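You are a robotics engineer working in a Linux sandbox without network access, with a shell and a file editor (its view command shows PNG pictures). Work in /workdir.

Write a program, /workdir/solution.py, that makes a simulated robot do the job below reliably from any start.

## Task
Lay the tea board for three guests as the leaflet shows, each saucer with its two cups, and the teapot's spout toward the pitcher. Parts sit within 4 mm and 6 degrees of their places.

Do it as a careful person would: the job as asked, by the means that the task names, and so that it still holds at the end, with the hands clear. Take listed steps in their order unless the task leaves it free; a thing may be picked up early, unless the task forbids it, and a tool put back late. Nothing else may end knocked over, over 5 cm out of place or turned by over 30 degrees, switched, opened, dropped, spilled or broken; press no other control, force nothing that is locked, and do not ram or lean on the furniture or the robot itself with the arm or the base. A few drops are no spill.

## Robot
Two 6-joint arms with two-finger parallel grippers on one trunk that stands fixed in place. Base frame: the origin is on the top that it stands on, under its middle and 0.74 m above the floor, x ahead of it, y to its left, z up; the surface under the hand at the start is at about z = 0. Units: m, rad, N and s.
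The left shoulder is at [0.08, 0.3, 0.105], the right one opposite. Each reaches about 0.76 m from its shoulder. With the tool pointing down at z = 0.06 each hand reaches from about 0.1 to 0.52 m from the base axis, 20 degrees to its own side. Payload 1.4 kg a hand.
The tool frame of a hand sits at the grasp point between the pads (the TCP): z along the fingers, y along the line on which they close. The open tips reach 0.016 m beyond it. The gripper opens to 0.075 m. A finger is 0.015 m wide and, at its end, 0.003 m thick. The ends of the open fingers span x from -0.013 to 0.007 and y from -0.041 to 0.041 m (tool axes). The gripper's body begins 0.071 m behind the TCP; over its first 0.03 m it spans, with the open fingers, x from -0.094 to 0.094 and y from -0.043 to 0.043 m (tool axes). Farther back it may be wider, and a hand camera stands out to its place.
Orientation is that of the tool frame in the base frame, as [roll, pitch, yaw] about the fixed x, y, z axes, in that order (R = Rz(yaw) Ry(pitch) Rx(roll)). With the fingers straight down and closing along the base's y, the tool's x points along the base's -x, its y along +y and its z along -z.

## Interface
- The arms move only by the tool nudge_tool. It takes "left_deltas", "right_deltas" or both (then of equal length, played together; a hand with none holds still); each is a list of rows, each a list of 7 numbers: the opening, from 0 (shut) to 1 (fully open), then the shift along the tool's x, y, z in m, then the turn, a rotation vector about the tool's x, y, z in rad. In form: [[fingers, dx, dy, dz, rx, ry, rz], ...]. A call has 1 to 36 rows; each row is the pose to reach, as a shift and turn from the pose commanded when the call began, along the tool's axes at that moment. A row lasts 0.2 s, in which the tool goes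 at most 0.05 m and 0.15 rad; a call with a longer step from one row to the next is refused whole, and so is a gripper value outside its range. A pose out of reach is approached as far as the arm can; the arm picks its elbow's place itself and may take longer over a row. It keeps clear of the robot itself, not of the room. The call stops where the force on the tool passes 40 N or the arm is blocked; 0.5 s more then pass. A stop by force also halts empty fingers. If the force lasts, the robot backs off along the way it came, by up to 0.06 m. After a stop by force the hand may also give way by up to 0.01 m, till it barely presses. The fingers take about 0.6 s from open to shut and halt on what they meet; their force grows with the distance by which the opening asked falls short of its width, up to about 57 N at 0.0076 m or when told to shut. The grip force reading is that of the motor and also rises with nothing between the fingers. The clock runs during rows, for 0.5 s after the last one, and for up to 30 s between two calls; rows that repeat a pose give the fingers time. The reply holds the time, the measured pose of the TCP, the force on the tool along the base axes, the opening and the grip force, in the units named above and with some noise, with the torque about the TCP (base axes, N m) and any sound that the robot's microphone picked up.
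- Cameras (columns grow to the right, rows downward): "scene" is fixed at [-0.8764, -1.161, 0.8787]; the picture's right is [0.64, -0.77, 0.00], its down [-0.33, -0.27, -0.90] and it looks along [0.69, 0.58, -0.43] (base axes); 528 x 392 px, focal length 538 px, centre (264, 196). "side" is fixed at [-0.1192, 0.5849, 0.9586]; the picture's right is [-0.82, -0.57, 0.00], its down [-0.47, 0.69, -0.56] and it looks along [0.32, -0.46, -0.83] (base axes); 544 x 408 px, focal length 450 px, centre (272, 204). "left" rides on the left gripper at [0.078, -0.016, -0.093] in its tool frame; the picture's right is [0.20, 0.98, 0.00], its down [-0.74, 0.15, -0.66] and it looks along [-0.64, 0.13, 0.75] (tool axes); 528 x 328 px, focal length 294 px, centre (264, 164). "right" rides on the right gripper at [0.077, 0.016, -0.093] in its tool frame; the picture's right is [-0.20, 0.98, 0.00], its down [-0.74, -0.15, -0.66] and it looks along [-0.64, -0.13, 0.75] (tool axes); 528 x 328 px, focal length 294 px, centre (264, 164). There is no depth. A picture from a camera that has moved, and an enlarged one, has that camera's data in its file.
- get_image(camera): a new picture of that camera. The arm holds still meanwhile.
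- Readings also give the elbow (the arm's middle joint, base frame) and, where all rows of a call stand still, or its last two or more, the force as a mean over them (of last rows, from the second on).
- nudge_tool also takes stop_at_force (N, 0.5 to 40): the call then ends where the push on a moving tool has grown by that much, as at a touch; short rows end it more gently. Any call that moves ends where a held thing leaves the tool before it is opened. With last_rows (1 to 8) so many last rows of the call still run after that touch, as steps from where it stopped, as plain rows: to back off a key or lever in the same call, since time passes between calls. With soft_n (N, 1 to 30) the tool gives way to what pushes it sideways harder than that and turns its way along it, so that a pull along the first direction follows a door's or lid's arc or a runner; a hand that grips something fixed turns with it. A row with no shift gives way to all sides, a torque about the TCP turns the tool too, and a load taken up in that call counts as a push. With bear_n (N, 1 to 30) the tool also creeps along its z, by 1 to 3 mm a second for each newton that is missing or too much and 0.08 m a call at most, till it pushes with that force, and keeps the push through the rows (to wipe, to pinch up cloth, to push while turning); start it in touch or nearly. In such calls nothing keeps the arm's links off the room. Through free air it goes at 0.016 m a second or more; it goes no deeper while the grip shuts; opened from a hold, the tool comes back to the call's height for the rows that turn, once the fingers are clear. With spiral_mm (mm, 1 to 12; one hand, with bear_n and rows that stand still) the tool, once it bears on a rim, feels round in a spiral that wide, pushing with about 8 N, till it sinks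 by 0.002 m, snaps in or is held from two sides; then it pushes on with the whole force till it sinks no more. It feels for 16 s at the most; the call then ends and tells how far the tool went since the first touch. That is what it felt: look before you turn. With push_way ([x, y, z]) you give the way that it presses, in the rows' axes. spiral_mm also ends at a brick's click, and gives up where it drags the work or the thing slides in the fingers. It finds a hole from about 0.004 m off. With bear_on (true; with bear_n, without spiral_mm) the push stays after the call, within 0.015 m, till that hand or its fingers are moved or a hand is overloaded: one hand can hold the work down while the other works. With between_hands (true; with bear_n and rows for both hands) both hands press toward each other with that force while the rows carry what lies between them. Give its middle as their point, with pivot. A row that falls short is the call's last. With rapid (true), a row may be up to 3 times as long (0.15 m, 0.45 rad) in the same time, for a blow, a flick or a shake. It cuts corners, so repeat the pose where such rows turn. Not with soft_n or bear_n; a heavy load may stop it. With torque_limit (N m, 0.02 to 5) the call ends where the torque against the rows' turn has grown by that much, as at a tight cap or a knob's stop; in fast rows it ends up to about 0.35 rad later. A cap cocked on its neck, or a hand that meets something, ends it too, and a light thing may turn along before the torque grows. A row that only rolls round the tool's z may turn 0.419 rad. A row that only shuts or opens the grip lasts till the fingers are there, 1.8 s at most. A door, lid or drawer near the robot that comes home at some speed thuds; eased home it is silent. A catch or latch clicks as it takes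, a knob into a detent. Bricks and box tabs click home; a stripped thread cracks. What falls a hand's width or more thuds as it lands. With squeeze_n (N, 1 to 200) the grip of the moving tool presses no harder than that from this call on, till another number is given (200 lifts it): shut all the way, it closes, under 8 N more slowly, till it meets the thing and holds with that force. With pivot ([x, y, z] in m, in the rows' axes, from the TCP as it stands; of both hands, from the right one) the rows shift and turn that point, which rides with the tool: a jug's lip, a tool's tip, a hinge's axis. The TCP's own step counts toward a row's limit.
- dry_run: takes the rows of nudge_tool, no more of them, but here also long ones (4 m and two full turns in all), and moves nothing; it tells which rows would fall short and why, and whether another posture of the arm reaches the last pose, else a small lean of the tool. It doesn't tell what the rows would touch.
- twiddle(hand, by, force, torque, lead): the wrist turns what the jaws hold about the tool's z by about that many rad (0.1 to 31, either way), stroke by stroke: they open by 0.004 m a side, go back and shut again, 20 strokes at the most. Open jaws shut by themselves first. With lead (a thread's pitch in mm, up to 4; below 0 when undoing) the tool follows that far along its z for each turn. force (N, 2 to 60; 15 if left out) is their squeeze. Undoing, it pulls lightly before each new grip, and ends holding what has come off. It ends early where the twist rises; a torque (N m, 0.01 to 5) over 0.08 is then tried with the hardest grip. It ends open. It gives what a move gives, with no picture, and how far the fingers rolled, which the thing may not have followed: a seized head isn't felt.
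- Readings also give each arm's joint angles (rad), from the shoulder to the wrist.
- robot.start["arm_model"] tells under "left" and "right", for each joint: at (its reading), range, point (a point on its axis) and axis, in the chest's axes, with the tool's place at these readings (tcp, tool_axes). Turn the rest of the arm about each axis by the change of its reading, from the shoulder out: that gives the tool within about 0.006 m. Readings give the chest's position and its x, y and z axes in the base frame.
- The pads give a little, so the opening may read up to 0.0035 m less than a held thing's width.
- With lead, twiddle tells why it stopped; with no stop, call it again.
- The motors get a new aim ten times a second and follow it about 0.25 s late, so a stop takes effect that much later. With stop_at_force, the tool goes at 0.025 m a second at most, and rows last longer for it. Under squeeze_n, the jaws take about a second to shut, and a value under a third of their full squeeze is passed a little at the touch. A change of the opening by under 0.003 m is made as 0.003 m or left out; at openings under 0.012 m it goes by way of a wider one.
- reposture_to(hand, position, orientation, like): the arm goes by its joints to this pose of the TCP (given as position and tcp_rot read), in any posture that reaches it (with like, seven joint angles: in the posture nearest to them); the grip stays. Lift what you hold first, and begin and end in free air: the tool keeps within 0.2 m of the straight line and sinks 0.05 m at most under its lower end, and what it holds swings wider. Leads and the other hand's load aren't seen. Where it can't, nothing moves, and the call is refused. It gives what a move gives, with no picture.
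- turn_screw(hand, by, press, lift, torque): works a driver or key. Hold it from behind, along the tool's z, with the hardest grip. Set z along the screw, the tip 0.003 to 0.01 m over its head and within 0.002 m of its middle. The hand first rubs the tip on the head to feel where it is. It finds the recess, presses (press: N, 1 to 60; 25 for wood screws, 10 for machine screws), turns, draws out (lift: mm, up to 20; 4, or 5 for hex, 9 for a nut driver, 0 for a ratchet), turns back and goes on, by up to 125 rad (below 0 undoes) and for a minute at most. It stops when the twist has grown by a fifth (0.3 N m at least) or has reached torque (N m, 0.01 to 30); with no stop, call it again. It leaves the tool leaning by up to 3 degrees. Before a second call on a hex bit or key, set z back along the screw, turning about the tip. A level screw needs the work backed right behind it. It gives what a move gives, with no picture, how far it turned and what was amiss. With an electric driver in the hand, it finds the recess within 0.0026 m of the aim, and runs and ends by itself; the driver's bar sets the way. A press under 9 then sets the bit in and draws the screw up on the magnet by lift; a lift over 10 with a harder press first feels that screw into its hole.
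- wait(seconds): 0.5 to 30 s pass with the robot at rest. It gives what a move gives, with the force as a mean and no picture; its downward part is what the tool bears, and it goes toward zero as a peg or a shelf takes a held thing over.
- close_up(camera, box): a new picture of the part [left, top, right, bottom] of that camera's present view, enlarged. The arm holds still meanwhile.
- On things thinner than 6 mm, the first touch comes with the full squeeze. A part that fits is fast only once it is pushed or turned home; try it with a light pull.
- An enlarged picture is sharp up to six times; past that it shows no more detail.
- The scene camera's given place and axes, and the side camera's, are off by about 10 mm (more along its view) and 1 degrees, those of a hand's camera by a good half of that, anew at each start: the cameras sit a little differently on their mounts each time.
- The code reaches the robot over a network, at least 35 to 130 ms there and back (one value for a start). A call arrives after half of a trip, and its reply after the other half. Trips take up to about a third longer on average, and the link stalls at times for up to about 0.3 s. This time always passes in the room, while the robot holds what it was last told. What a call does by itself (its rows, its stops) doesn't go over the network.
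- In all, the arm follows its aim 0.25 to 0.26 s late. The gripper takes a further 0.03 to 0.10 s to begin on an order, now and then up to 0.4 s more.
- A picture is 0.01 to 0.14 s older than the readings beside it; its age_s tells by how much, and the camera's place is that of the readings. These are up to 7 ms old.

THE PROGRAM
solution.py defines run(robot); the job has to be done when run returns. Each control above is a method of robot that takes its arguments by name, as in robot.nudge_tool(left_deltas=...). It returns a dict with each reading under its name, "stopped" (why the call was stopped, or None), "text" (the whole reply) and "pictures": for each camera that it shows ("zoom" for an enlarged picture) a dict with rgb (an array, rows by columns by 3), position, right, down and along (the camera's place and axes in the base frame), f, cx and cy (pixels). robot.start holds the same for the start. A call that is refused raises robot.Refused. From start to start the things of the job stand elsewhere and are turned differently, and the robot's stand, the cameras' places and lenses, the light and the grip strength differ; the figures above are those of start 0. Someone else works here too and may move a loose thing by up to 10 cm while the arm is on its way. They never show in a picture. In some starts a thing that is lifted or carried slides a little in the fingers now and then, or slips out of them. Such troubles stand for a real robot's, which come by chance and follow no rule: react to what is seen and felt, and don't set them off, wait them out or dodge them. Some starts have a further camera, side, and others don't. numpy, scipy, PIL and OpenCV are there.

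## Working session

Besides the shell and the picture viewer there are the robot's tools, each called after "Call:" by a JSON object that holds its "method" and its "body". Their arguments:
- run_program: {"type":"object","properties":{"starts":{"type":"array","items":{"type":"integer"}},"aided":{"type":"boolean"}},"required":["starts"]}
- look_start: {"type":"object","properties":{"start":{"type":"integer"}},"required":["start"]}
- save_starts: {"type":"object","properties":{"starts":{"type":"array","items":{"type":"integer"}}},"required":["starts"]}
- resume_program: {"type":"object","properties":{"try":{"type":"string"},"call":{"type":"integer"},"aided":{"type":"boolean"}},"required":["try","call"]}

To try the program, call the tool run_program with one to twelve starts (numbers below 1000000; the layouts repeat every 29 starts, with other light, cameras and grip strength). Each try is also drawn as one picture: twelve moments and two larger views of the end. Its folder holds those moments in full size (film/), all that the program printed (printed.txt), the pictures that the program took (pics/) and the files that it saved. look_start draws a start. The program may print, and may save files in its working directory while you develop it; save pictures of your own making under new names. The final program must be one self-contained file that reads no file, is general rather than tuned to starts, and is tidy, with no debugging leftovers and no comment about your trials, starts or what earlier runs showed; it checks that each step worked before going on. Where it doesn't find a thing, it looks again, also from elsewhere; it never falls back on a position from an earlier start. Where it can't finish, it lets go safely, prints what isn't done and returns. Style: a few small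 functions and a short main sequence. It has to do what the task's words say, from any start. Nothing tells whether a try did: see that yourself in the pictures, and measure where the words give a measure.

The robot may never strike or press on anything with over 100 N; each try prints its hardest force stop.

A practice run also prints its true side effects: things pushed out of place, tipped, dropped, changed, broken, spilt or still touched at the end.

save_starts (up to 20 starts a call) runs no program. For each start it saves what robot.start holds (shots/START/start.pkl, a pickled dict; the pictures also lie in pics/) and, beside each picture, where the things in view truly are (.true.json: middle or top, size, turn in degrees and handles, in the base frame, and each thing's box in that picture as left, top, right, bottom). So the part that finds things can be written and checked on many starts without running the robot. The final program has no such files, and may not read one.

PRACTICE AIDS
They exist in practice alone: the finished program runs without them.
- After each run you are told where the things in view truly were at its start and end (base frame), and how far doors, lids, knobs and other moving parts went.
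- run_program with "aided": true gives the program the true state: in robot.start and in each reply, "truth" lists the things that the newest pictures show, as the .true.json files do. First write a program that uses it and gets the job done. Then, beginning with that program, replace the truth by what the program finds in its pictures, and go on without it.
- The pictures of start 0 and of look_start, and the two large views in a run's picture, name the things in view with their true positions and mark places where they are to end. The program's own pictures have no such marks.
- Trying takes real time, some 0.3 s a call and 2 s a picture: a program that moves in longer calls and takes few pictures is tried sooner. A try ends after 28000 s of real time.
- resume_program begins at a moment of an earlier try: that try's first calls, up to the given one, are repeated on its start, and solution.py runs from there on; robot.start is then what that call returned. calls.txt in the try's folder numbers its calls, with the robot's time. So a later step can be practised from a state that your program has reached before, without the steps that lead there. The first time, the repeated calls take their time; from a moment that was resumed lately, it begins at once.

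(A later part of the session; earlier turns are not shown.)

View /workdir/dev/a.png

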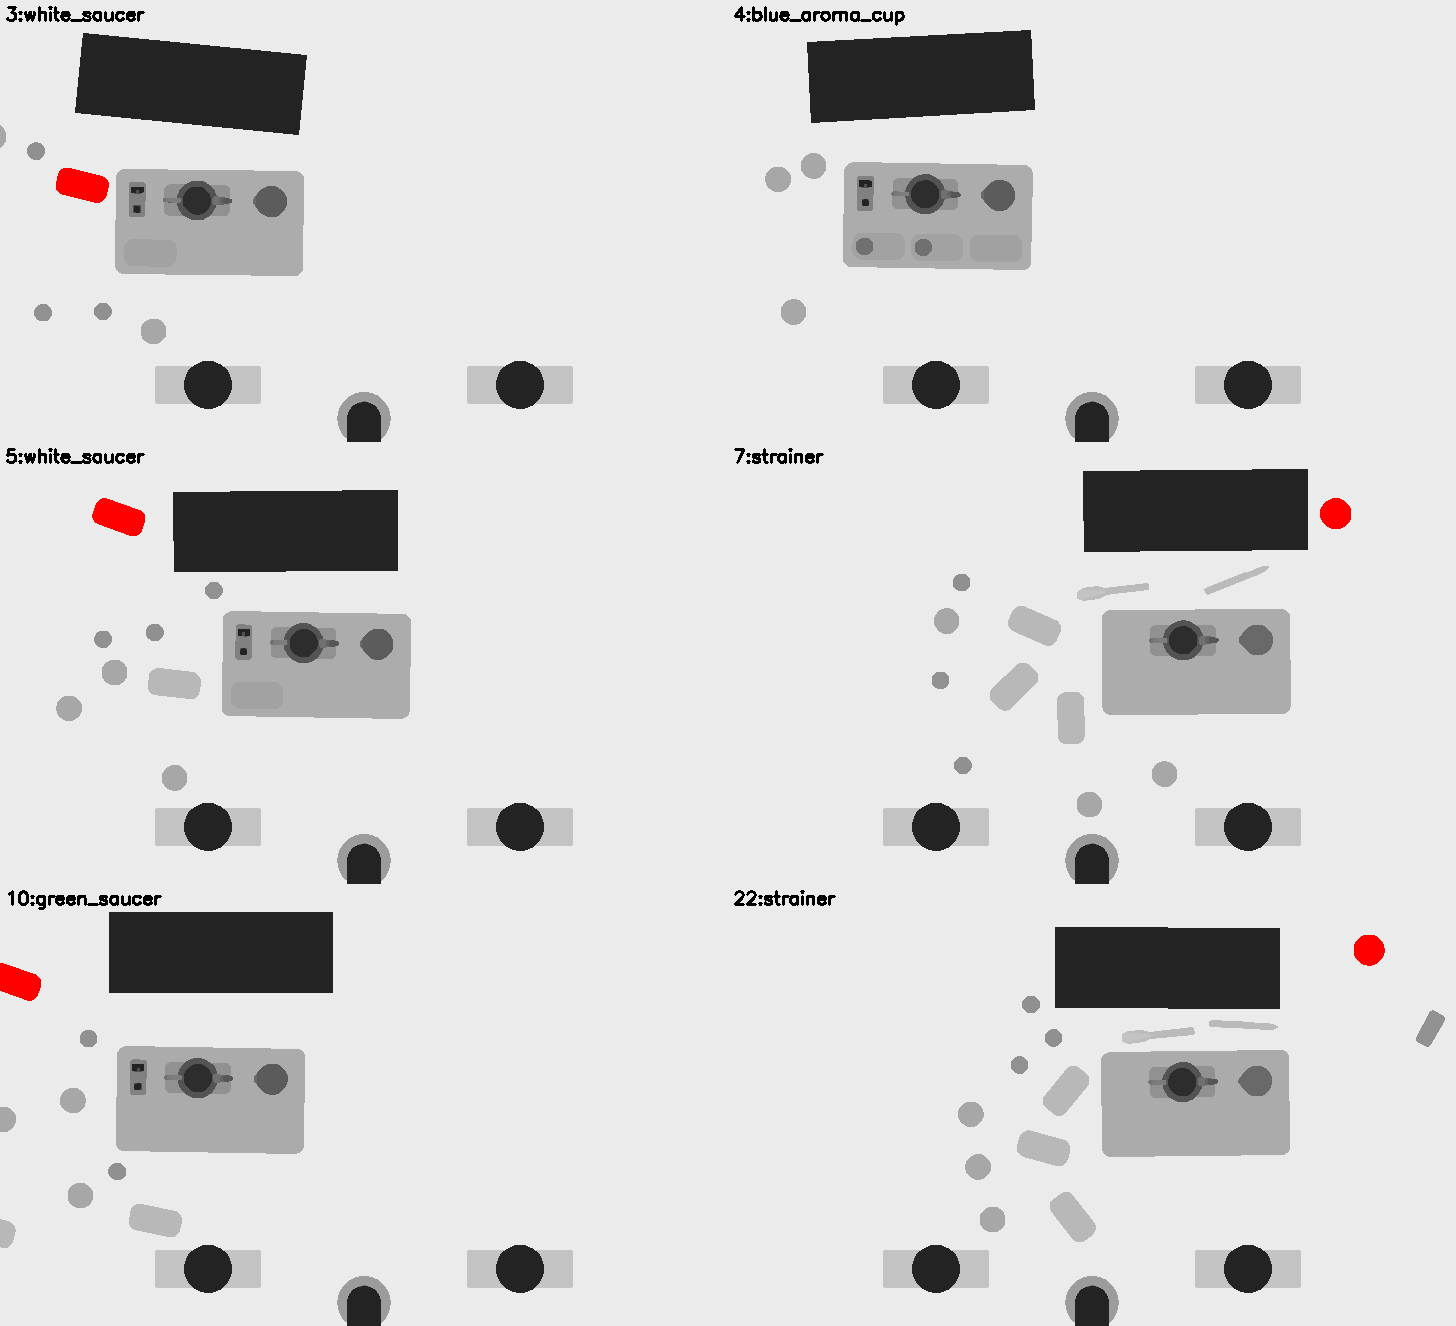

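```bash
cd /workdir/runs; grep -h "lower\|felt\|release\|PLACED\|PUT" 018_start1/printed.txt 018_start2/printed.txt | cut -c1-120 | sed 's/  */ /g' | head -70
```

```text
[61 113s] lower [-0.4 -0.4 18.8 -0.2 0.3 -0. ] F [-2.6 -1.1 -2.3] gap 57.6
[62 114s] lowered [-0.3 -0.6 11.8 -0.2 0.3 -0. ] F [0.5 1.2 0.3] gap 57.6
[63 115s] lowered [ 0.2 -0.3 0. -0.1 0.1 -0.1] F [2. 1. 7.9] gap 57.6
[64 115s] release [-0.3 0.3 0.3 0. 0.2 0.1] F [2. 1. 7.9] gap 57.6
[67 118s] PLACED pan True [ 0.4 0. 1.4 -1.2 -1. -0.2]
[84 142s] lower [ 0.4 0.2 8. 0.2 -0.1 0.2] F [ 2.6 0.7 -1.1] gap 57.6
[85 143s] lowered [-0.3 0.1 2.1 0.3 0.2 0.2] F [-0.2 0.5 1.8] gap 57.6
[86 143s] release [-1.3 -0. 2.6 0.3 0.6 0.3] F [-0.2 0.5 1.8] gap 57.6
[89 146s] PUT grate True [-2.5 0.2 1.7 0.3 3.1 0.5]
[106 160s] lower [-0.4 0.4 7.7 0.1 -0. 0. ] F [ 0.2 -0.3 -1.3] gap 57.9
[107 162s] lowered [ 1.3 0.4 1.3 -0.1 0.1 -0.2] F [-4.4 -1.4 -0.9] gap 57.9
[108 162s] release [ 0.8 0.2 1. -0.2 0.1 -0.1] F [-4.4 -1.4 -0.9] gap 57.9
[111 164s] PLACED grate True [ 0.6 0.2 -1.4 -0.1 1.4 -0.2]
[130 192s] lower [-0.5 0.1 7.3 0.2 0.1 0.1] F [-0.6 -0.6 -2.1] gap 51.2
[131 193s] lowered [-0.8 0.4 2.4 0.1 0.2 -0. ] F [ 0. 0.6 -0.3] gap 51.2
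[132 210s] felt [ 0.8 2.4 -0.8 0.9 0.5 -0.3] F [0.4 0.9 4.2] gap 51.2
[133 210s] release [-0.4 1.8 -0.3 0.6 0.5 -0.1] F [0.4 0.9 4.2] gap 51.2
[136 213s] PLACED teapot True [-0.5 0. -0.2 -0.3 0.3 0.3]
[152 235s] lower [-0.3 0.2 46.8 0.2 -0. -0.2] F [1.8 1.4 0.6] gap 51.2
[153 236s] lowered [-0.8 0.4 37.4 -0.2 -0. -0.2] F [1.5 0.8 1. ] gap 51.2
[154 238s] lowered [0.1 1. 5.6 0.1 0.4 0. ] F [3.8 2.9 3.1] gap 51.2
[155 238s] release [-0.4 1.5 5.3 0.2 0.4 -0. ] F [3.8 2.9 3.1] gap 51.2
[158 241s] PLACED infuser True [-1.1 2.8 1.5 -0.3 -0.5 -0.1]
[175 261s] lower [-0.5 0.4 10.2 -0. 0.1 0.2] F [1.4 1.1 2.8] gap 14.1
[176 262s] lowered [-3.6 9.3 8.5 2.3 0.9 -0. ] F [ 2.5 1.9 10. ] gap 14.1
[177 275s] felt [ 0.7 1.1 2.9 -0.3 0.3 0.2] F [2.5 1.4 3. ] gap 14.1
[178 276s] lowered [-0.1 0.2 1.9 0.2 0.2 0.3] F [1.8 0.1 9.2] gap 14.1
[179 276s] release [0.5 0.5 2.4 0.2 0. 0.2] F [1.8 0.1 9.2] gap 14.1
[182 278s] PUT lid True [-0.6 -1.2 2.2 0.7 -0.1 0.1]
[197 293s] lower [-0.2 0.2 10.3 0.2 0.1 -0.2] F [2.4 2. 0.6] gap 13.8
[198 294s] lowered [-4.4 9.8 7.8 2.1 1.1 0.1] F [1.6 2.6 6.7] gap 13.8
[199 300s] felt [-2.6 5.1 2.9 1.1 0.4 0.2] F [ 0.1 -0.1 1. ] gap 13.8
[200 301s] lowered [-2.5 4.9 2. 1.1 0.5 0. ] F [-3.4 -2.8 -0.9] gap 13.8
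[201 301s] release [-2.5 4.4 2.3 0.3 -0. 0.1] F [-3.4 -2.8 -0.9] gap 13.8
[204 304s] PLACED lid True [-1.2 -0.4 0.5 1.1 0.1 0.1]
[223 328s] lower [ 0.6 0. 6.4 -0. -0. -0.1] F [2.7 0.8 0. ] gap 55.7
[224 328s] lowered [-0.4 1. 2.4 0.1 0.2 -0.1] F [-0.8 -1.3 0.8] gap 55.7
[225 346s] felt [ 0.6 0.8 0.4 -0.1 -0.1 0.5] F [-3.6 -1.8 2.3] gap 55.7
[226 346s] release [ 0.2 0.7 0.7 -0. -0.1 0.6] F [-3.6 -1.8 2.3] gap 55.7
[229 348s] PUT pitcher True [-0.9 1.3 2.1 0.7 -0. 1.7]
[246 363s] lower [ 0.2 0. 7.2 0.2 -0. -0.1] F [-3.1 -0.1 -2.8] gap 56.6
[247 364s] lowered [-1.3 1.7 0.9 0.6 0.2 -0.2] F [1.8 0.6 5. ] gap 56.6
[248 364s] release [-1. 2. 1.1 0.5 0.1 0.1] F [1.8 0.6 5. ] gap 56.6
[251 367s] PUT pitcher True [-1.2 2.3 2.1 1. 0.3 0.2]
[268 381s] lower [ 0. 0.1 6.9 -0.1 0. -0.3] F [ 2.1 0.6 -1.2] gap 56.6
[269 382s] lowered [-1.3 0.5 3.5 -0.2 0.2 -0.4] F [ 1.9 -0.6 8.2] gap 56.6
[270 399s] felt [-0.1 1.2 0.2 -0.1 -0.5 0.7] F [-2.6 0. 0.5] gap 56.6
[271 399s] release [-0.4 1.4 0.4 0.2 -0.5 0.7] F [-2.6 0. 0.5] gap 56.6
[274 402s] PLACED pitcher True [-1.2 2.6 1.6 1. 0. 0.7]
[288 419s] lower [ 0.4 -0.1 10.3 0.2 0.2 0.2] F [2.4 0.4 0.7] gap 55.4
[289 420s] lowered [-0.5 -0.8 1.6 -0.5 -0.2 0.1] F [0.5 1.1 0.7] gap 55.4
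[290 421s] lowered [ 0.3 -0.5 -0.1 -0.4 -0.1 0.1] F [-0.8 -0.2 0.9] gap 55.4
[291 421s] release [ 0. -0.7 0.5 -0.4 -0.2 0. ] F [-0.8 -0.2 0.9] gap 55.4
[294 424s] PLACED strainer True [ 0.1 -0.9 -0.8 -0.3 0.5 -0.1]
[313 447s] lower [ 0.2 -0. 12. -0.1 -0.1 -0. ] F [ 1.1 1.8 -1.1] gap 29.1
[314 448s] lowered [ 0.3 0. 3.8 -0.1 -0.1 -0. ] F [2.8 2.5 0.3] gap 29.1
[315 449s] lowered [ 1. -0.8 -0.3 0. 0. -0.1] F [-1.7 -1. -0.6] gap 29.1
[316 449s] release [ 0.4 -0.5 -0.2 0.1 0.1 -0.1] F [-1.7 -1. -0.6] gap 29.1
[319 452s] PLACED block True [-0.6 0.3 -0.5 -0.2 0.1 0.2]
[73 149s] lower [ 0.1 0.2 19.4 -0.1 -0.1 -0.1] F [ 0. -0.3 -0.9] gap 57.8
[74 150s] lowered [-0.4 -1.8 15. 0.1 -0.1 -0.1] F [ 3. -0.9 9.6] gap 57.8
[75 160s] felt [1.8 0.8 6.6 0.9 0.8 0.6] F [-0.1 -0.1 -0.2] gap 57.8
[76 161s] lowered [0.5 1.1 5.2 0.4 0.2 0.7] F [ 2.9 -2.6 13.4] gap 57.8
[77 177s] felt [ 3.3 0.7 6.6 1.7 0.9 -0.4] F [ 5.7 -0.9 2.9] gap 57.8
[78 177s] release [ 0.7 1.4 7.5 1.8 1.5 -0.1] F [ 5.7 -0.9 2.9] gap 57.8
[81 180s] PUT pan True [-0.7 1.7 7.8 0.1 7.3 -0. ]
[99 197s] lower [ 0.9 0.1 19.5 0.2 -0. 0.1] F [ 2. 0.3 -0.3] gap 57.8
[100 198s] lowered [ 0.2 0. 10.7 0.3 -0.2 0. ] F [-0.4 -0.3 0.7] gap 57.8
[101 200s] lowered [ 0. -0.4 3.2 -0.2 0.1 -0.2] F [ 3.8 -0.9 11.2] gap 57.8
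[102 217s] felt [-0.5 -0.4 4. -0.7 0. -0.2] F [ 1.5 -2. 3. ] gap 57.8
```

```bash
cd /workdir/dev; ls; wc -l src/*
```

```text
a.png
a0.png
a1.png
a2.png
a3.png
b.png
base.py
bun2.pkl
bun2.py
bun3.py
bun4.py
bundle.pkl
bundle.py
c.png
cams.pkl
col0.pkl
col1.pkl
core.py
data.py
ed.py
f1.pkl
f2.pkl
fit.py
geo.py
hooks.py
init.pkl
kin.py
kin2.py
kin3.py
kinerr.pkl
mk.py
mont.py
o1.txt
o2.txt
ov.py
poses
probe_env.py
probe_scan.py
probe_servo.py
probe_zoom.py
replay.py
s1.py
s2.py
s3.py
s4.py
s5.py
s6.py
s7.py
s8.py
s9.py
scene0.png
scene18.png
scene27.png
scene9.png
shp.py
src
t1.py
t10.py
t11.py
t2.py
t3.py
t4.py
t5.py
t6.py
t7.py
t8.py
t9.py
tab.py
top.py
zv.py
   85 src/p1_math.py
  208 src/p2_shapes.py
   74 src/p2b_models.py
   42 src/p3_kin.py
  171 src/p4_vision.py
  106 src/p5_filter.py
  365 src/p6_world.py
  117 src/p7_arm.py
  158 src/p8_plan.py
  172 src/p9_job.py
 1498 total
```

```bash
cd /workdir/dev; cat src/p1_math.py src/p2_shapes.py src/p2b_models.py
```

```text
"""Lays the tea board for three guests, as the leaflet shows.

The hand cameras find every part by its colour and fit a model of its edges.
One Kalman filter holds the parts' poses and the errors of both arms, so each
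picture also calibrates the arm that took it.
"""
from dataclasses import dataclass
from functools import cached_property

import cv2
import numpy as np
from scipy.spatial import ConvexHull
from scipy.spatial.transform import Rotation

MM = 0.001
DEG = np.pi / 180
X_AXIS, Y_AXIS, Z_AXIS = range(3)


class Failed(Exception):
    """A step did not work."""


# ---------------------------------------------------------------- poses

def unit(v):
    return v / np.maximum(np.linalg.norm(v, axis=-1, keepdims=True), 1e-12)


def shift(x=0.0, y=0.0, z=0.0):
    T = np.tile(np.eye(4), np.broadcast(x, y, z).shape + (1, 1))
    T[..., 0, 3], T[..., 1, 3], T[..., 2, 3] = x, y, z
    return T


def spin(axis, angle):
    T = np.tile(np.eye(4), np.shape(angle) + (1, 1))
    i, j = (axis + 1) % 3, (axis + 2) % 3
    T[..., i, i] = T[..., j, j] = np.cos(angle)
    T[..., j, i], T[..., i, j] = np.sin(angle), -np.sin(angle)
    return T


def flat(x, y, z=0.0, yaw=0.0):
    return shift(x, y, z) @ spin(Z_AXIS, yaw)


def frame(position, axes):
    T = shift(*position)
    T[:3, :3] = axes
    return T


def pose_of(step):
    """The pose given by a shift and a rotation vector."""
    return frame(step[:3], Rotation.from_rotvec(step[3:]).as_matrix())


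def step_of(T):
    return np.r_[T[:3, 3], Rotation.from_matrix(T[:3, :3]).as_rotvec()]


def inv(T):
    return np.linalg.inv(T)


def moved(T, points):
    """Points (n, 3) carried by one pose or by each of several."""
    return points @ np.swapaxes(T[..., :3, :3], -1, -2) + T[..., None, :3, 3]


def adjoint(T):
    """Turns a small step in the frame T into one in T's parent frame."""
    R = T[:3, :3]
    return np.block([[R, np.cross(T[:3, 3], R.T).T], [np.zeros((3, 3)), R]])


def heading(T):
    return np.arctan2(T[1, 0] - T[0, 1], T[0, 0] + T[1, 1])


def spread(length, angle):
    return np.repeat([length, angle], 3)


# ---------------------------------------------------------------- shapes (sizes given in mm)

class Sweep:
    """A profile of (offset, z) points swept round a rectangle of half sides `core`."""

    def __init__(self, profile, core=(0, 0), at=(0, 0), cut=False, lip=None):
        self.profile, self.core, self.at = (np.array(v, float) * MM for v in (profile, core, (*at, 0)))
        self.cut, self.lip = cut, lip
        sides = np.diff(self.profile, axis=0)
        normals = np.vstack([[0, -1], unit(sides[:, ::-1] * [1, -1]), [0, 1]])
        sharp = np.sum(normals[1:] * normals[:-1], 1) < 0.83
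        blend = unit(normals[1:] + normals[:-1])
        section = [[*self.profile[0], 0, -1]]
        for k, side in enumerate(sides):
            ends = [[*self.profile[j], *(normals[k + 1] if sharp[j] else blend[j])] for j in (k, k + 1)]
            section += list(np.linspace(*ends, int(np.linalg.norm(side) / (2 * MM)) + 2))
        section = np.array(section + [[*self.profile[-1], 0, 1]])
        self.grid, outward = self._sweep(section[:, :2])
        self.normals = np.dstack([outward * section[:, 2:3], 0 * outward[..., :1] + section[:, 3:]])
        rings = self._sweep(self.profile[sharp])[0]
        self.creases = rings.reshape(-1, 3), unit(np.roll(rings, 1, 0) - np.roll(rings, -1, 0)).reshape(-1, 3)
        self.lumps = [self.grid.reshape(-1, 3)]

    def _sweep(self, section):
        corners = self.core * [(1, 1), (-1, 1), (-1, -1), (1, -1), (1, 1)]
        ring = []
        for k in range(4):
            arc = np.linspace(k, k + 1, 16, endpoint=False) * np.pi / 2
            count = int(self.core[k % 2] / MM)
            ring += [(*corners[k], angle) for angle in arc]
            ring += [(*p, (k + 1) * np.pi / 2) for p in np.linspace(corners[k], corners[k + 1], count, endpoint=False)]
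        ring = np.array(ring)[:, None]
        outward = np.dstack([np.cos(ring[..., 2]), np.sin(ring[..., 2])])
        points = np.dstack([ring[..., :2] + outward * section[:, :1], 0 * ring[..., :1] + section[:, 1:]])
        points[..., :2] += outward * self._bulge(points)[..., None]
        return points + self.at, outward

    def _bulge(self, X):
        """How far a pouring lip (reach, half angle, height where it begins) stands out toward +x."""
        if self.lip is None:
            return np.zeros(X.shape[:-1])
        reach, angle, foot = self.lip
        around = np.exp(-(np.arctan2(X[..., 1], X[..., 0]) / angle) ** 2)
        up = np.clip((X[..., 2] - foot * MM) / (self.profile[:, 1].max() - foot * MM), 0, 1.1)
        return reach * MM * around * up ** 2

    @cached_property
    def _table(self):
        """Signed distances to the profile on a fine grid: its corner, its cell size and the values."""
        cell = 0.2 * MM
        corner = np.array([-3 * MM, self.profile[:, 1].min() - 3 * MM])
        closed = np.vstack([[-4 * MM, self.profile[0, 1]], self.profile, [-4 * MM, self.profile[-1, 1]]])
        outline = (closed - corner) / cell
        solid = np.zeros(outline.max(0).astype(int)[::-1] + 16, np.uint8)
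        cv2.fillPoly(solid, [np.round(outline * 16).astype(np.int32)], 1, shift=4)
        outside, inside = (cv2.distanceTransform(m, cv2.DIST_L2, 5) for m in (1 - solid, solid))
        return corner, cell, (outside - np.maximum(inside - 1, 0)) * cell

    def distance(self, X):
        corner, cell, table = self._table
        X = X - self.at
        x, y = np.abs(X[..., 0]) - self.core[0], np.abs(X[..., 1]) - self.core[1]
        offset = np.hypot(np.maximum(x, 0), np.maximum(y, 0)) - self._bulge(X)
        u, v = (offset - corner[0]) / cell, (X[..., 2] - corner[1]) / cell
        col, row = np.clip(u, 0, table.shape[1] - 1), np.clip(v, 0, table.shape[0] - 1)
        return table[(row + 0.5).astype(int), (col + 0.5).astype(int)] + np.hypot(u - col, v - row) * cell


class Tube:
    """A bent round bar through (x, z, radius) points."""
    cut = False
    creases = np.zeros((0, 3)), np.zeros((0, 3))

    def __init__(self, path):
        self.path = np.array(path, float) * MM
        fine = np.vstack([np.linspace(a, b, 6, endpoint=False) for a, b in zip(self.path, self.path[1:])]
                         + [self.path[-1]])
        dx, dz = unit(np.gradient(fine[:, :2], axis=0)).T
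        angle = np.linspace(0, 2 * np.pi, 16, endpoint=False)[:, None]
        self.normals = np.dstack([-dz * np.cos(angle), np.sin(angle) + 0 * dx, dx * np.cos(angle)])
        self.grid = np.c_[fine[:, 0], 0 * dx, fine[:, 1]] + self.normals * fine[:, 2:]
        self.lumps = [self.grid[:, k:k + 7].reshape(-1, 3) for k in range(0, len(fine) - 1, 6)]

    def distance(self, X):
        gaps = []
        for start, step in zip(self.path, np.diff(self.path, axis=0)):
            x, z = X[..., 0] - start[0], X[..., 2] - start[1]
            t = np.clip((x * step[0] + z * step[1]) / (step[:2] @ step[:2]), 0, 1)
            axis = np.sqrt((x - t * step[0]) ** 2 + X[..., 1] ** 2 + (z - t * step[1]) ** 2)
            gaps.append(axis - start[2] - t * step[2])
        return np.min(gaps, 0)


class Bar:
    """A solid through rectangular sections (z, x0, x1, y0, y1)."""
    grid = None

    def __init__(self, sections, cut=False):
        self.sections, self.cut = np.array(sections, float) * MM, cut
        corners = np.stack([self.sections[:, [i, j, 0]] for i, j in ((1, 3), (2, 3), (2, 4), (1, 4))])
        along = unit(np.diff(corners, axis=1))
        sharp = np.r_[True, np.sum(along[:, 1:] * along[:, :-1], -1).min(0) < 0.8, True]
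        ends = [pair for line in corners for pair in zip(line, line[1:])]
        ends += [pair for k in range(4) for pair in zip(corners[k - 1, sharp], corners[k, sharp])]
        lines = [np.linspace(a, b, int(np.linalg.norm(b - a) / (1.5 * MM)) + 2) for a, b in ends]
        self.creases = np.vstack(lines), np.vstack([unit(np.gradient(line, axis=0)) for line in lines])
        self.lumps = [self.creases[0]]

    def distance(self, X):
        x, y, z = np.moveaxis(X, -1, 0)
        heights = self.sections[:, 0]
        x0, x1, y0, y1 = (np.interp(z, heights, side) for side in self.sections.T[1:])
        beyond = np.maximum([x0 - x, y0 - y, heights[0] - z], [x - x1, y - y1, z - heights[-1]])
        return np.linalg.norm(np.maximum(beyond, 0), axis=0) + np.minimum(beyond.max(0), 0)


class Shape:
    """Solids joined, and cut out, in the order given."""

    def __init__(self, *solids):
        self.solids = solids
        lumps = [lump for solid in solids if not solid.cut for lump in solid.lumps]
        self.lumps = [lump[ConvexHull(lump).vertices] for lump in lumps]
        self.clouds = [np.vstack([thinned(lump, 3 * MM), hull]) for lump, hull in zip(lumps, self.lumps)]
        points = np.vstack(lumps)
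        self.low, self.high = points.min(0), points.max(0)
        self.middle, self.radius = (self.low + self.high) / 2, np.linalg.norm(self.high - self.low) / 2
        self.skin = thinned(points, 7 * MM)
        self.creases = self._on_surface(*(np.vstack(c) for c in zip(*(solid.creases for solid in solids))))

    def distance(self, X):
        gap = np.inf
        for solid in self.solids:
            gap = np.maximum(gap, -solid.distance(X)) if solid.cut else np.minimum(gap, solid.distance(X))
        return gap

    def _on_surface(self, points, tangents):
        keep = np.abs(self.distance(points)) < 0.4 * MM
        return points[keep], tangents[keep]

    def edges(self, eye):
        """Points and tangents of the creases and of the outline that is seen from eye."""
        found = [self.creases]
        for solid in self.solids:
            if solid.grid is None:
                continue
            both = np.dstack([solid.grid, solid.normals])
            facing = np.sum((eye - solid.grid) * solid.normals, -1)
            for a, b in ((np.s_[1:], np.s_[:-1]), (np.s_[:, 1:], np.s_[:, :-1]), (0, -1)):
                turns = facing[a] * facing[b] < 0
                share = facing[a][turns] / (facing[a] - facing[b])[turns]
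                point, normal = np.hsplit(both[a][turns] + share[:, None] * (both[b] - both[a])[turns], 2)
                found.append((point, unit(np.cross(normal, eye - point))))
        outline = [np.vstack(c) for c in zip(*found[1:])]
        found = [self.creases, self._on_surface(*outline)] if outline else found
        return tuple(np.vstack(c) for c in zip(*found))

    def hides(self, points, eye):
        """Which of the points lie behind this shape as seen from eye."""
        rays = unit(eye - points) + 1e-9
        a, b = (self.low - 2 * MM - points) / rays, (self.high + 2 * MM - points) / rays
        t, end = np.maximum(np.minimum(a, b).max(1), 0), np.maximum(a, b).min(1)
        hidden, stride = np.zeros(len(points), bool), np.arange(6) * 0.8 * MM
        k = np.flatnonzero(t < end)
        while len(k):
            gap = self.distance(points[k, None] + (t[k, None] + stride)[..., None] * rays[k, None])
            hidden[k] = gap.min(1) < -0.4 * MM
            t[k] += stride[-1] + np.maximum(gap[:, -1], stride[1])
            k = k[~hidden[k] & (t[k] < end[k])]
        return hidden


def one_per_cell(points, cell):
    keys = np.floor(points / cell).astype(np.int64) @ 4096 ** np.arange(points.shape[1])
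    return np.unique(keys, return_index=True)[1]


def thinned(points, cell):
    return points[one_per_cell(points, cell)]


def crust(low, high, step=14):
    """Points all over the faces of a box."""
    sides = [np.linspace(a, b, int((b - a) / step) + 2) for a, b in zip(low, high)]
    points = np.stack(np.meshgrid(*sides), -1).reshape(-1, 3)
    return points[((points == low) | (points == high)).any(1)] * MM


def slab(half_x, half_y, profile, **options):
    """A rectangle whose corners are rounded by the largest offset in its profile."""
    radius = max(offset for offset, _ in profile)
    return Sweep(profile, (half_x - radius, half_y - radius), **options)


def pocket(at, half_x, half_y, radius, floor, top, bevel):
    profile = [(radius, floor), (radius, top - bevel), (radius + bevel, top), (radius + bevel, top + 1)]
    return Sweep(profile, (half_x - radius, half_y - radius), at, cut=True)


def well(at, radius, floor, top, bevel):
    return pocket(at, radius, radius, radius, floor, top, bevel)


def peg(sections, x=0.0, cut=False):
    """A square bar through (z, half side) sections."""
    return Bar([(z, x - half, x + half, -half, half) for z, half in sections], cut)


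def board_shape():
    saucers = [pocket((-60, y), 25.8, 49.8, 17.8, 20.5, 25, 1.5) for y in (-113, 0, 113)]
    return Shape(slab(100, 180, [(17, 0), (17, 23), (15, 25)]), *saucers, well((42, -118), 24, 20, 25, 1.5),
                 pocket((42, 25), 29.8, 62.8, 11.6, 8, 25, 1.5), pocket((42, 140), 33.7, 15.7, 6, 14, 25, 1.5))


def grate_shape():
    slots = [Bar([(z, x - 1.7, x + 1.7, -17.6, 17.6) for z in (-1, 17.7)], cut=True)
             for x in (-51, -42, -33, 33, 42, 51)]
    return Shape(slab(62.1, 29.1, [(6.3, 0), (7.4, 1.2), (7.4, 6.2), (10.9, 6.2), (10.9, 16.6), (10, 17.5)]),
                 well((0, 0), 22.7, 13, 17.5, 0.8), *slots)


def teapot_shape():
    body = [(20.6, 0), (21.6, 1), (21.6, 5.7), (28.6, 9), (36, 19), (37.4, 29), (35.6, 38), (31.1, 46), (26, 50.8),
            (26, 60.8), (21.8, 60.8), (21.8, 51), (30, 38), (30, 22), (18, 8)]
    handle = [(-31, 43), (-48.5, 51.5), (-60.4, 42.8), (-60.9, 33.4), (-55.2, 23.3), (-45.9, 19.2), (-33, 16.7)]
    spout = [(34, 23.8, 7.8), (48.1, 30.2, 6.3), (54.2, 43.6, 5), (64.3, 56.2, 3.6)]
    return Shape(Sweep(body), Tube([(x, z, 3.6) for x, z in handle]), Tube(spout))


def scoop_shape():
    outline = [(84.4, 6.3, 4.9), (98, 11.1, 4.8), (127.6, 11.2, 0.8), (138, 6, -6)]
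    walls = [Bar([(z, -6, top, *sorted((side * y, side * (y - 2.3)))) for z, y, top in outline[:3]])
             for side in (-1, 1)]
    return Shape(peg(HANDLE), Bar([(z, -6, -2.2, -y, y) for z, y, _ in outline]), *walls)


def finger_shape(side, extra=0.0):
    sections = [(-58, -72, 6.8, 2.8, 24.5), (-38, -49.3, 6.8, 1.8, 17.1), (-18, -32, 6.6, 0.7, 8.5),
                (2, -14.7, 6.3, -0.3, 4.1), (13.9 + extra, -4.7, 6, 0, 2.6)]
    return Shape(Bar([(z, x0 - extra, x1 + extra, *sorted((side * (y0 - extra), side * (y1 + extra))))
                      for z, x0, x1, y0, y1 in sections]))


HANDLE = [(0, 4), (2, 6), (84.3, 6)]
SHAPES = {
    "board": board_shape(),
    "pan": Shape(slab(62.1, 29, [(10.7, 0), (10.7, 28.9), (9.9, 29.7), (7.9, 29.7), (7.9, 3.4)])),
    "grate": grate_shape(),
    "teapot": teapot_shape(),
    "infuser": Shape(Sweep([(19.3, 0), (21.3, 2.5), (21.3, 38), (26, 38), (26, 46.9), (24.9, 48), (17.9, 48),
                            (17.9, 2)])),
    "lid": Shape(Sweep([(15, 0), (17.3, 2.2), (17.3, 7), (26, 7), (26, 10.2), (16.8, 14.9), (6.4, 17.4), (7.1, 20),
                        (7.1, 29.6), (4, 32)])),
    "pitcher": Shape(Sweep([(23.1, 0), (23.1, 6.1), (26.9, 13), (28.4, 20), (28.6, 65.8), (25.2, 65.8), (25, 22),
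                            (19.6, 8.5)], lip=(5.8, 0.31, 45))),
    "strainer": Shape(Sweep([(22.4, 0), (23.8, 1.2), (23.8, 7), (28.9, 7), (28.9, 19), (26.2, 19), (17.1, 3.3)])),
    "block": Shape(slab(33, 15, [(5.5, 0), (5.5, 49), (4.5, 50)]),
                   *(peg([(10, 6.4), (48.4, 6.4), (50, 8), (51, 8)], x, cut=True) for x in (-18, 18))),
    "scoop": scoop_shape(),
    "brush": Shape(peg(HANDLE), Sweep([(5.2, 84), (5.2, 96), (5.7, 110), (4, 121), (0.8, 130)])),
    "saucer": Shape(slab(49.1, 25.1, [(17.1, 0), (17.1, 12.6), (15.6, 14.1)]),
                    well((-27, 0), 12, 9.2, 14.1, 1.1), well((22, 0), 15, 9.2, 14.1, 1.1)),
    "aroma cup": Shape(Sweep([(11.3, 0), (11.3, 5.6), (15.4, 13.4), (15.8, 49), (14.8, 50), (13.1, 50), (13, 18),
                              (9, 9)])),
    "tasting cup": Shape(Sweep([(14.4, 0), (14.4, 6.4), (21.7, 13.8), (23, 20), (23.5, 29.5), (20.8, 29.5), (17, 14),
                                (11.7, 7)])),
}
TINTED = {"brush": Shape(peg([(0, 6), (96, 6)]))}
FINGERS = {side: finger_shape(side) for side in (-1, 1)}
FINGER_SCREENS = {side: finger_shape(side, extra=1.5) for side in (-1, 1)}
FINGER_BODIES = {side: np.vstack([thinned(shape.lumps[0], 3 * MM), shape.skin]) for side, shape in FINGERS.items()}
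PALM = Shape(Bar([(z, -94, 10, -62, 62) for z in (-90, -56)]))
HAND_BODY = np.vstack([crust((-94, -45, -101), (8, 45, -68)), crust((-80, -35, -205), (-8, 35, -95), 20),
                       crust((-8, -22, -150), (80, 22, -115), 20)])
FOREARM_BODY = crust((-30, -35, 20), (280, 35, 95), 35)
CAMERA_BODY = crust((-14, -11, -25), (14, 11, 2), 8)
LEAFLET = Shape(Bar([(0, -3, 150, -215, 215), (280, 115, 150, -215, 215)]))
FOOT = Shape(slab(36, 100, [(2, 0), (2, 4)]), Sweep([(45, 0), (45, 150)]))
POLE = Shape(Sweep([(50, 0), (50, 40)], at=(-5, 0)), Tube([(-5, 30, 32), (-5, 80, 32), (-60, 400, 32)]))
IDLE_ARM = Shape(Sweep([(60, 0), (60, 450)]))
```

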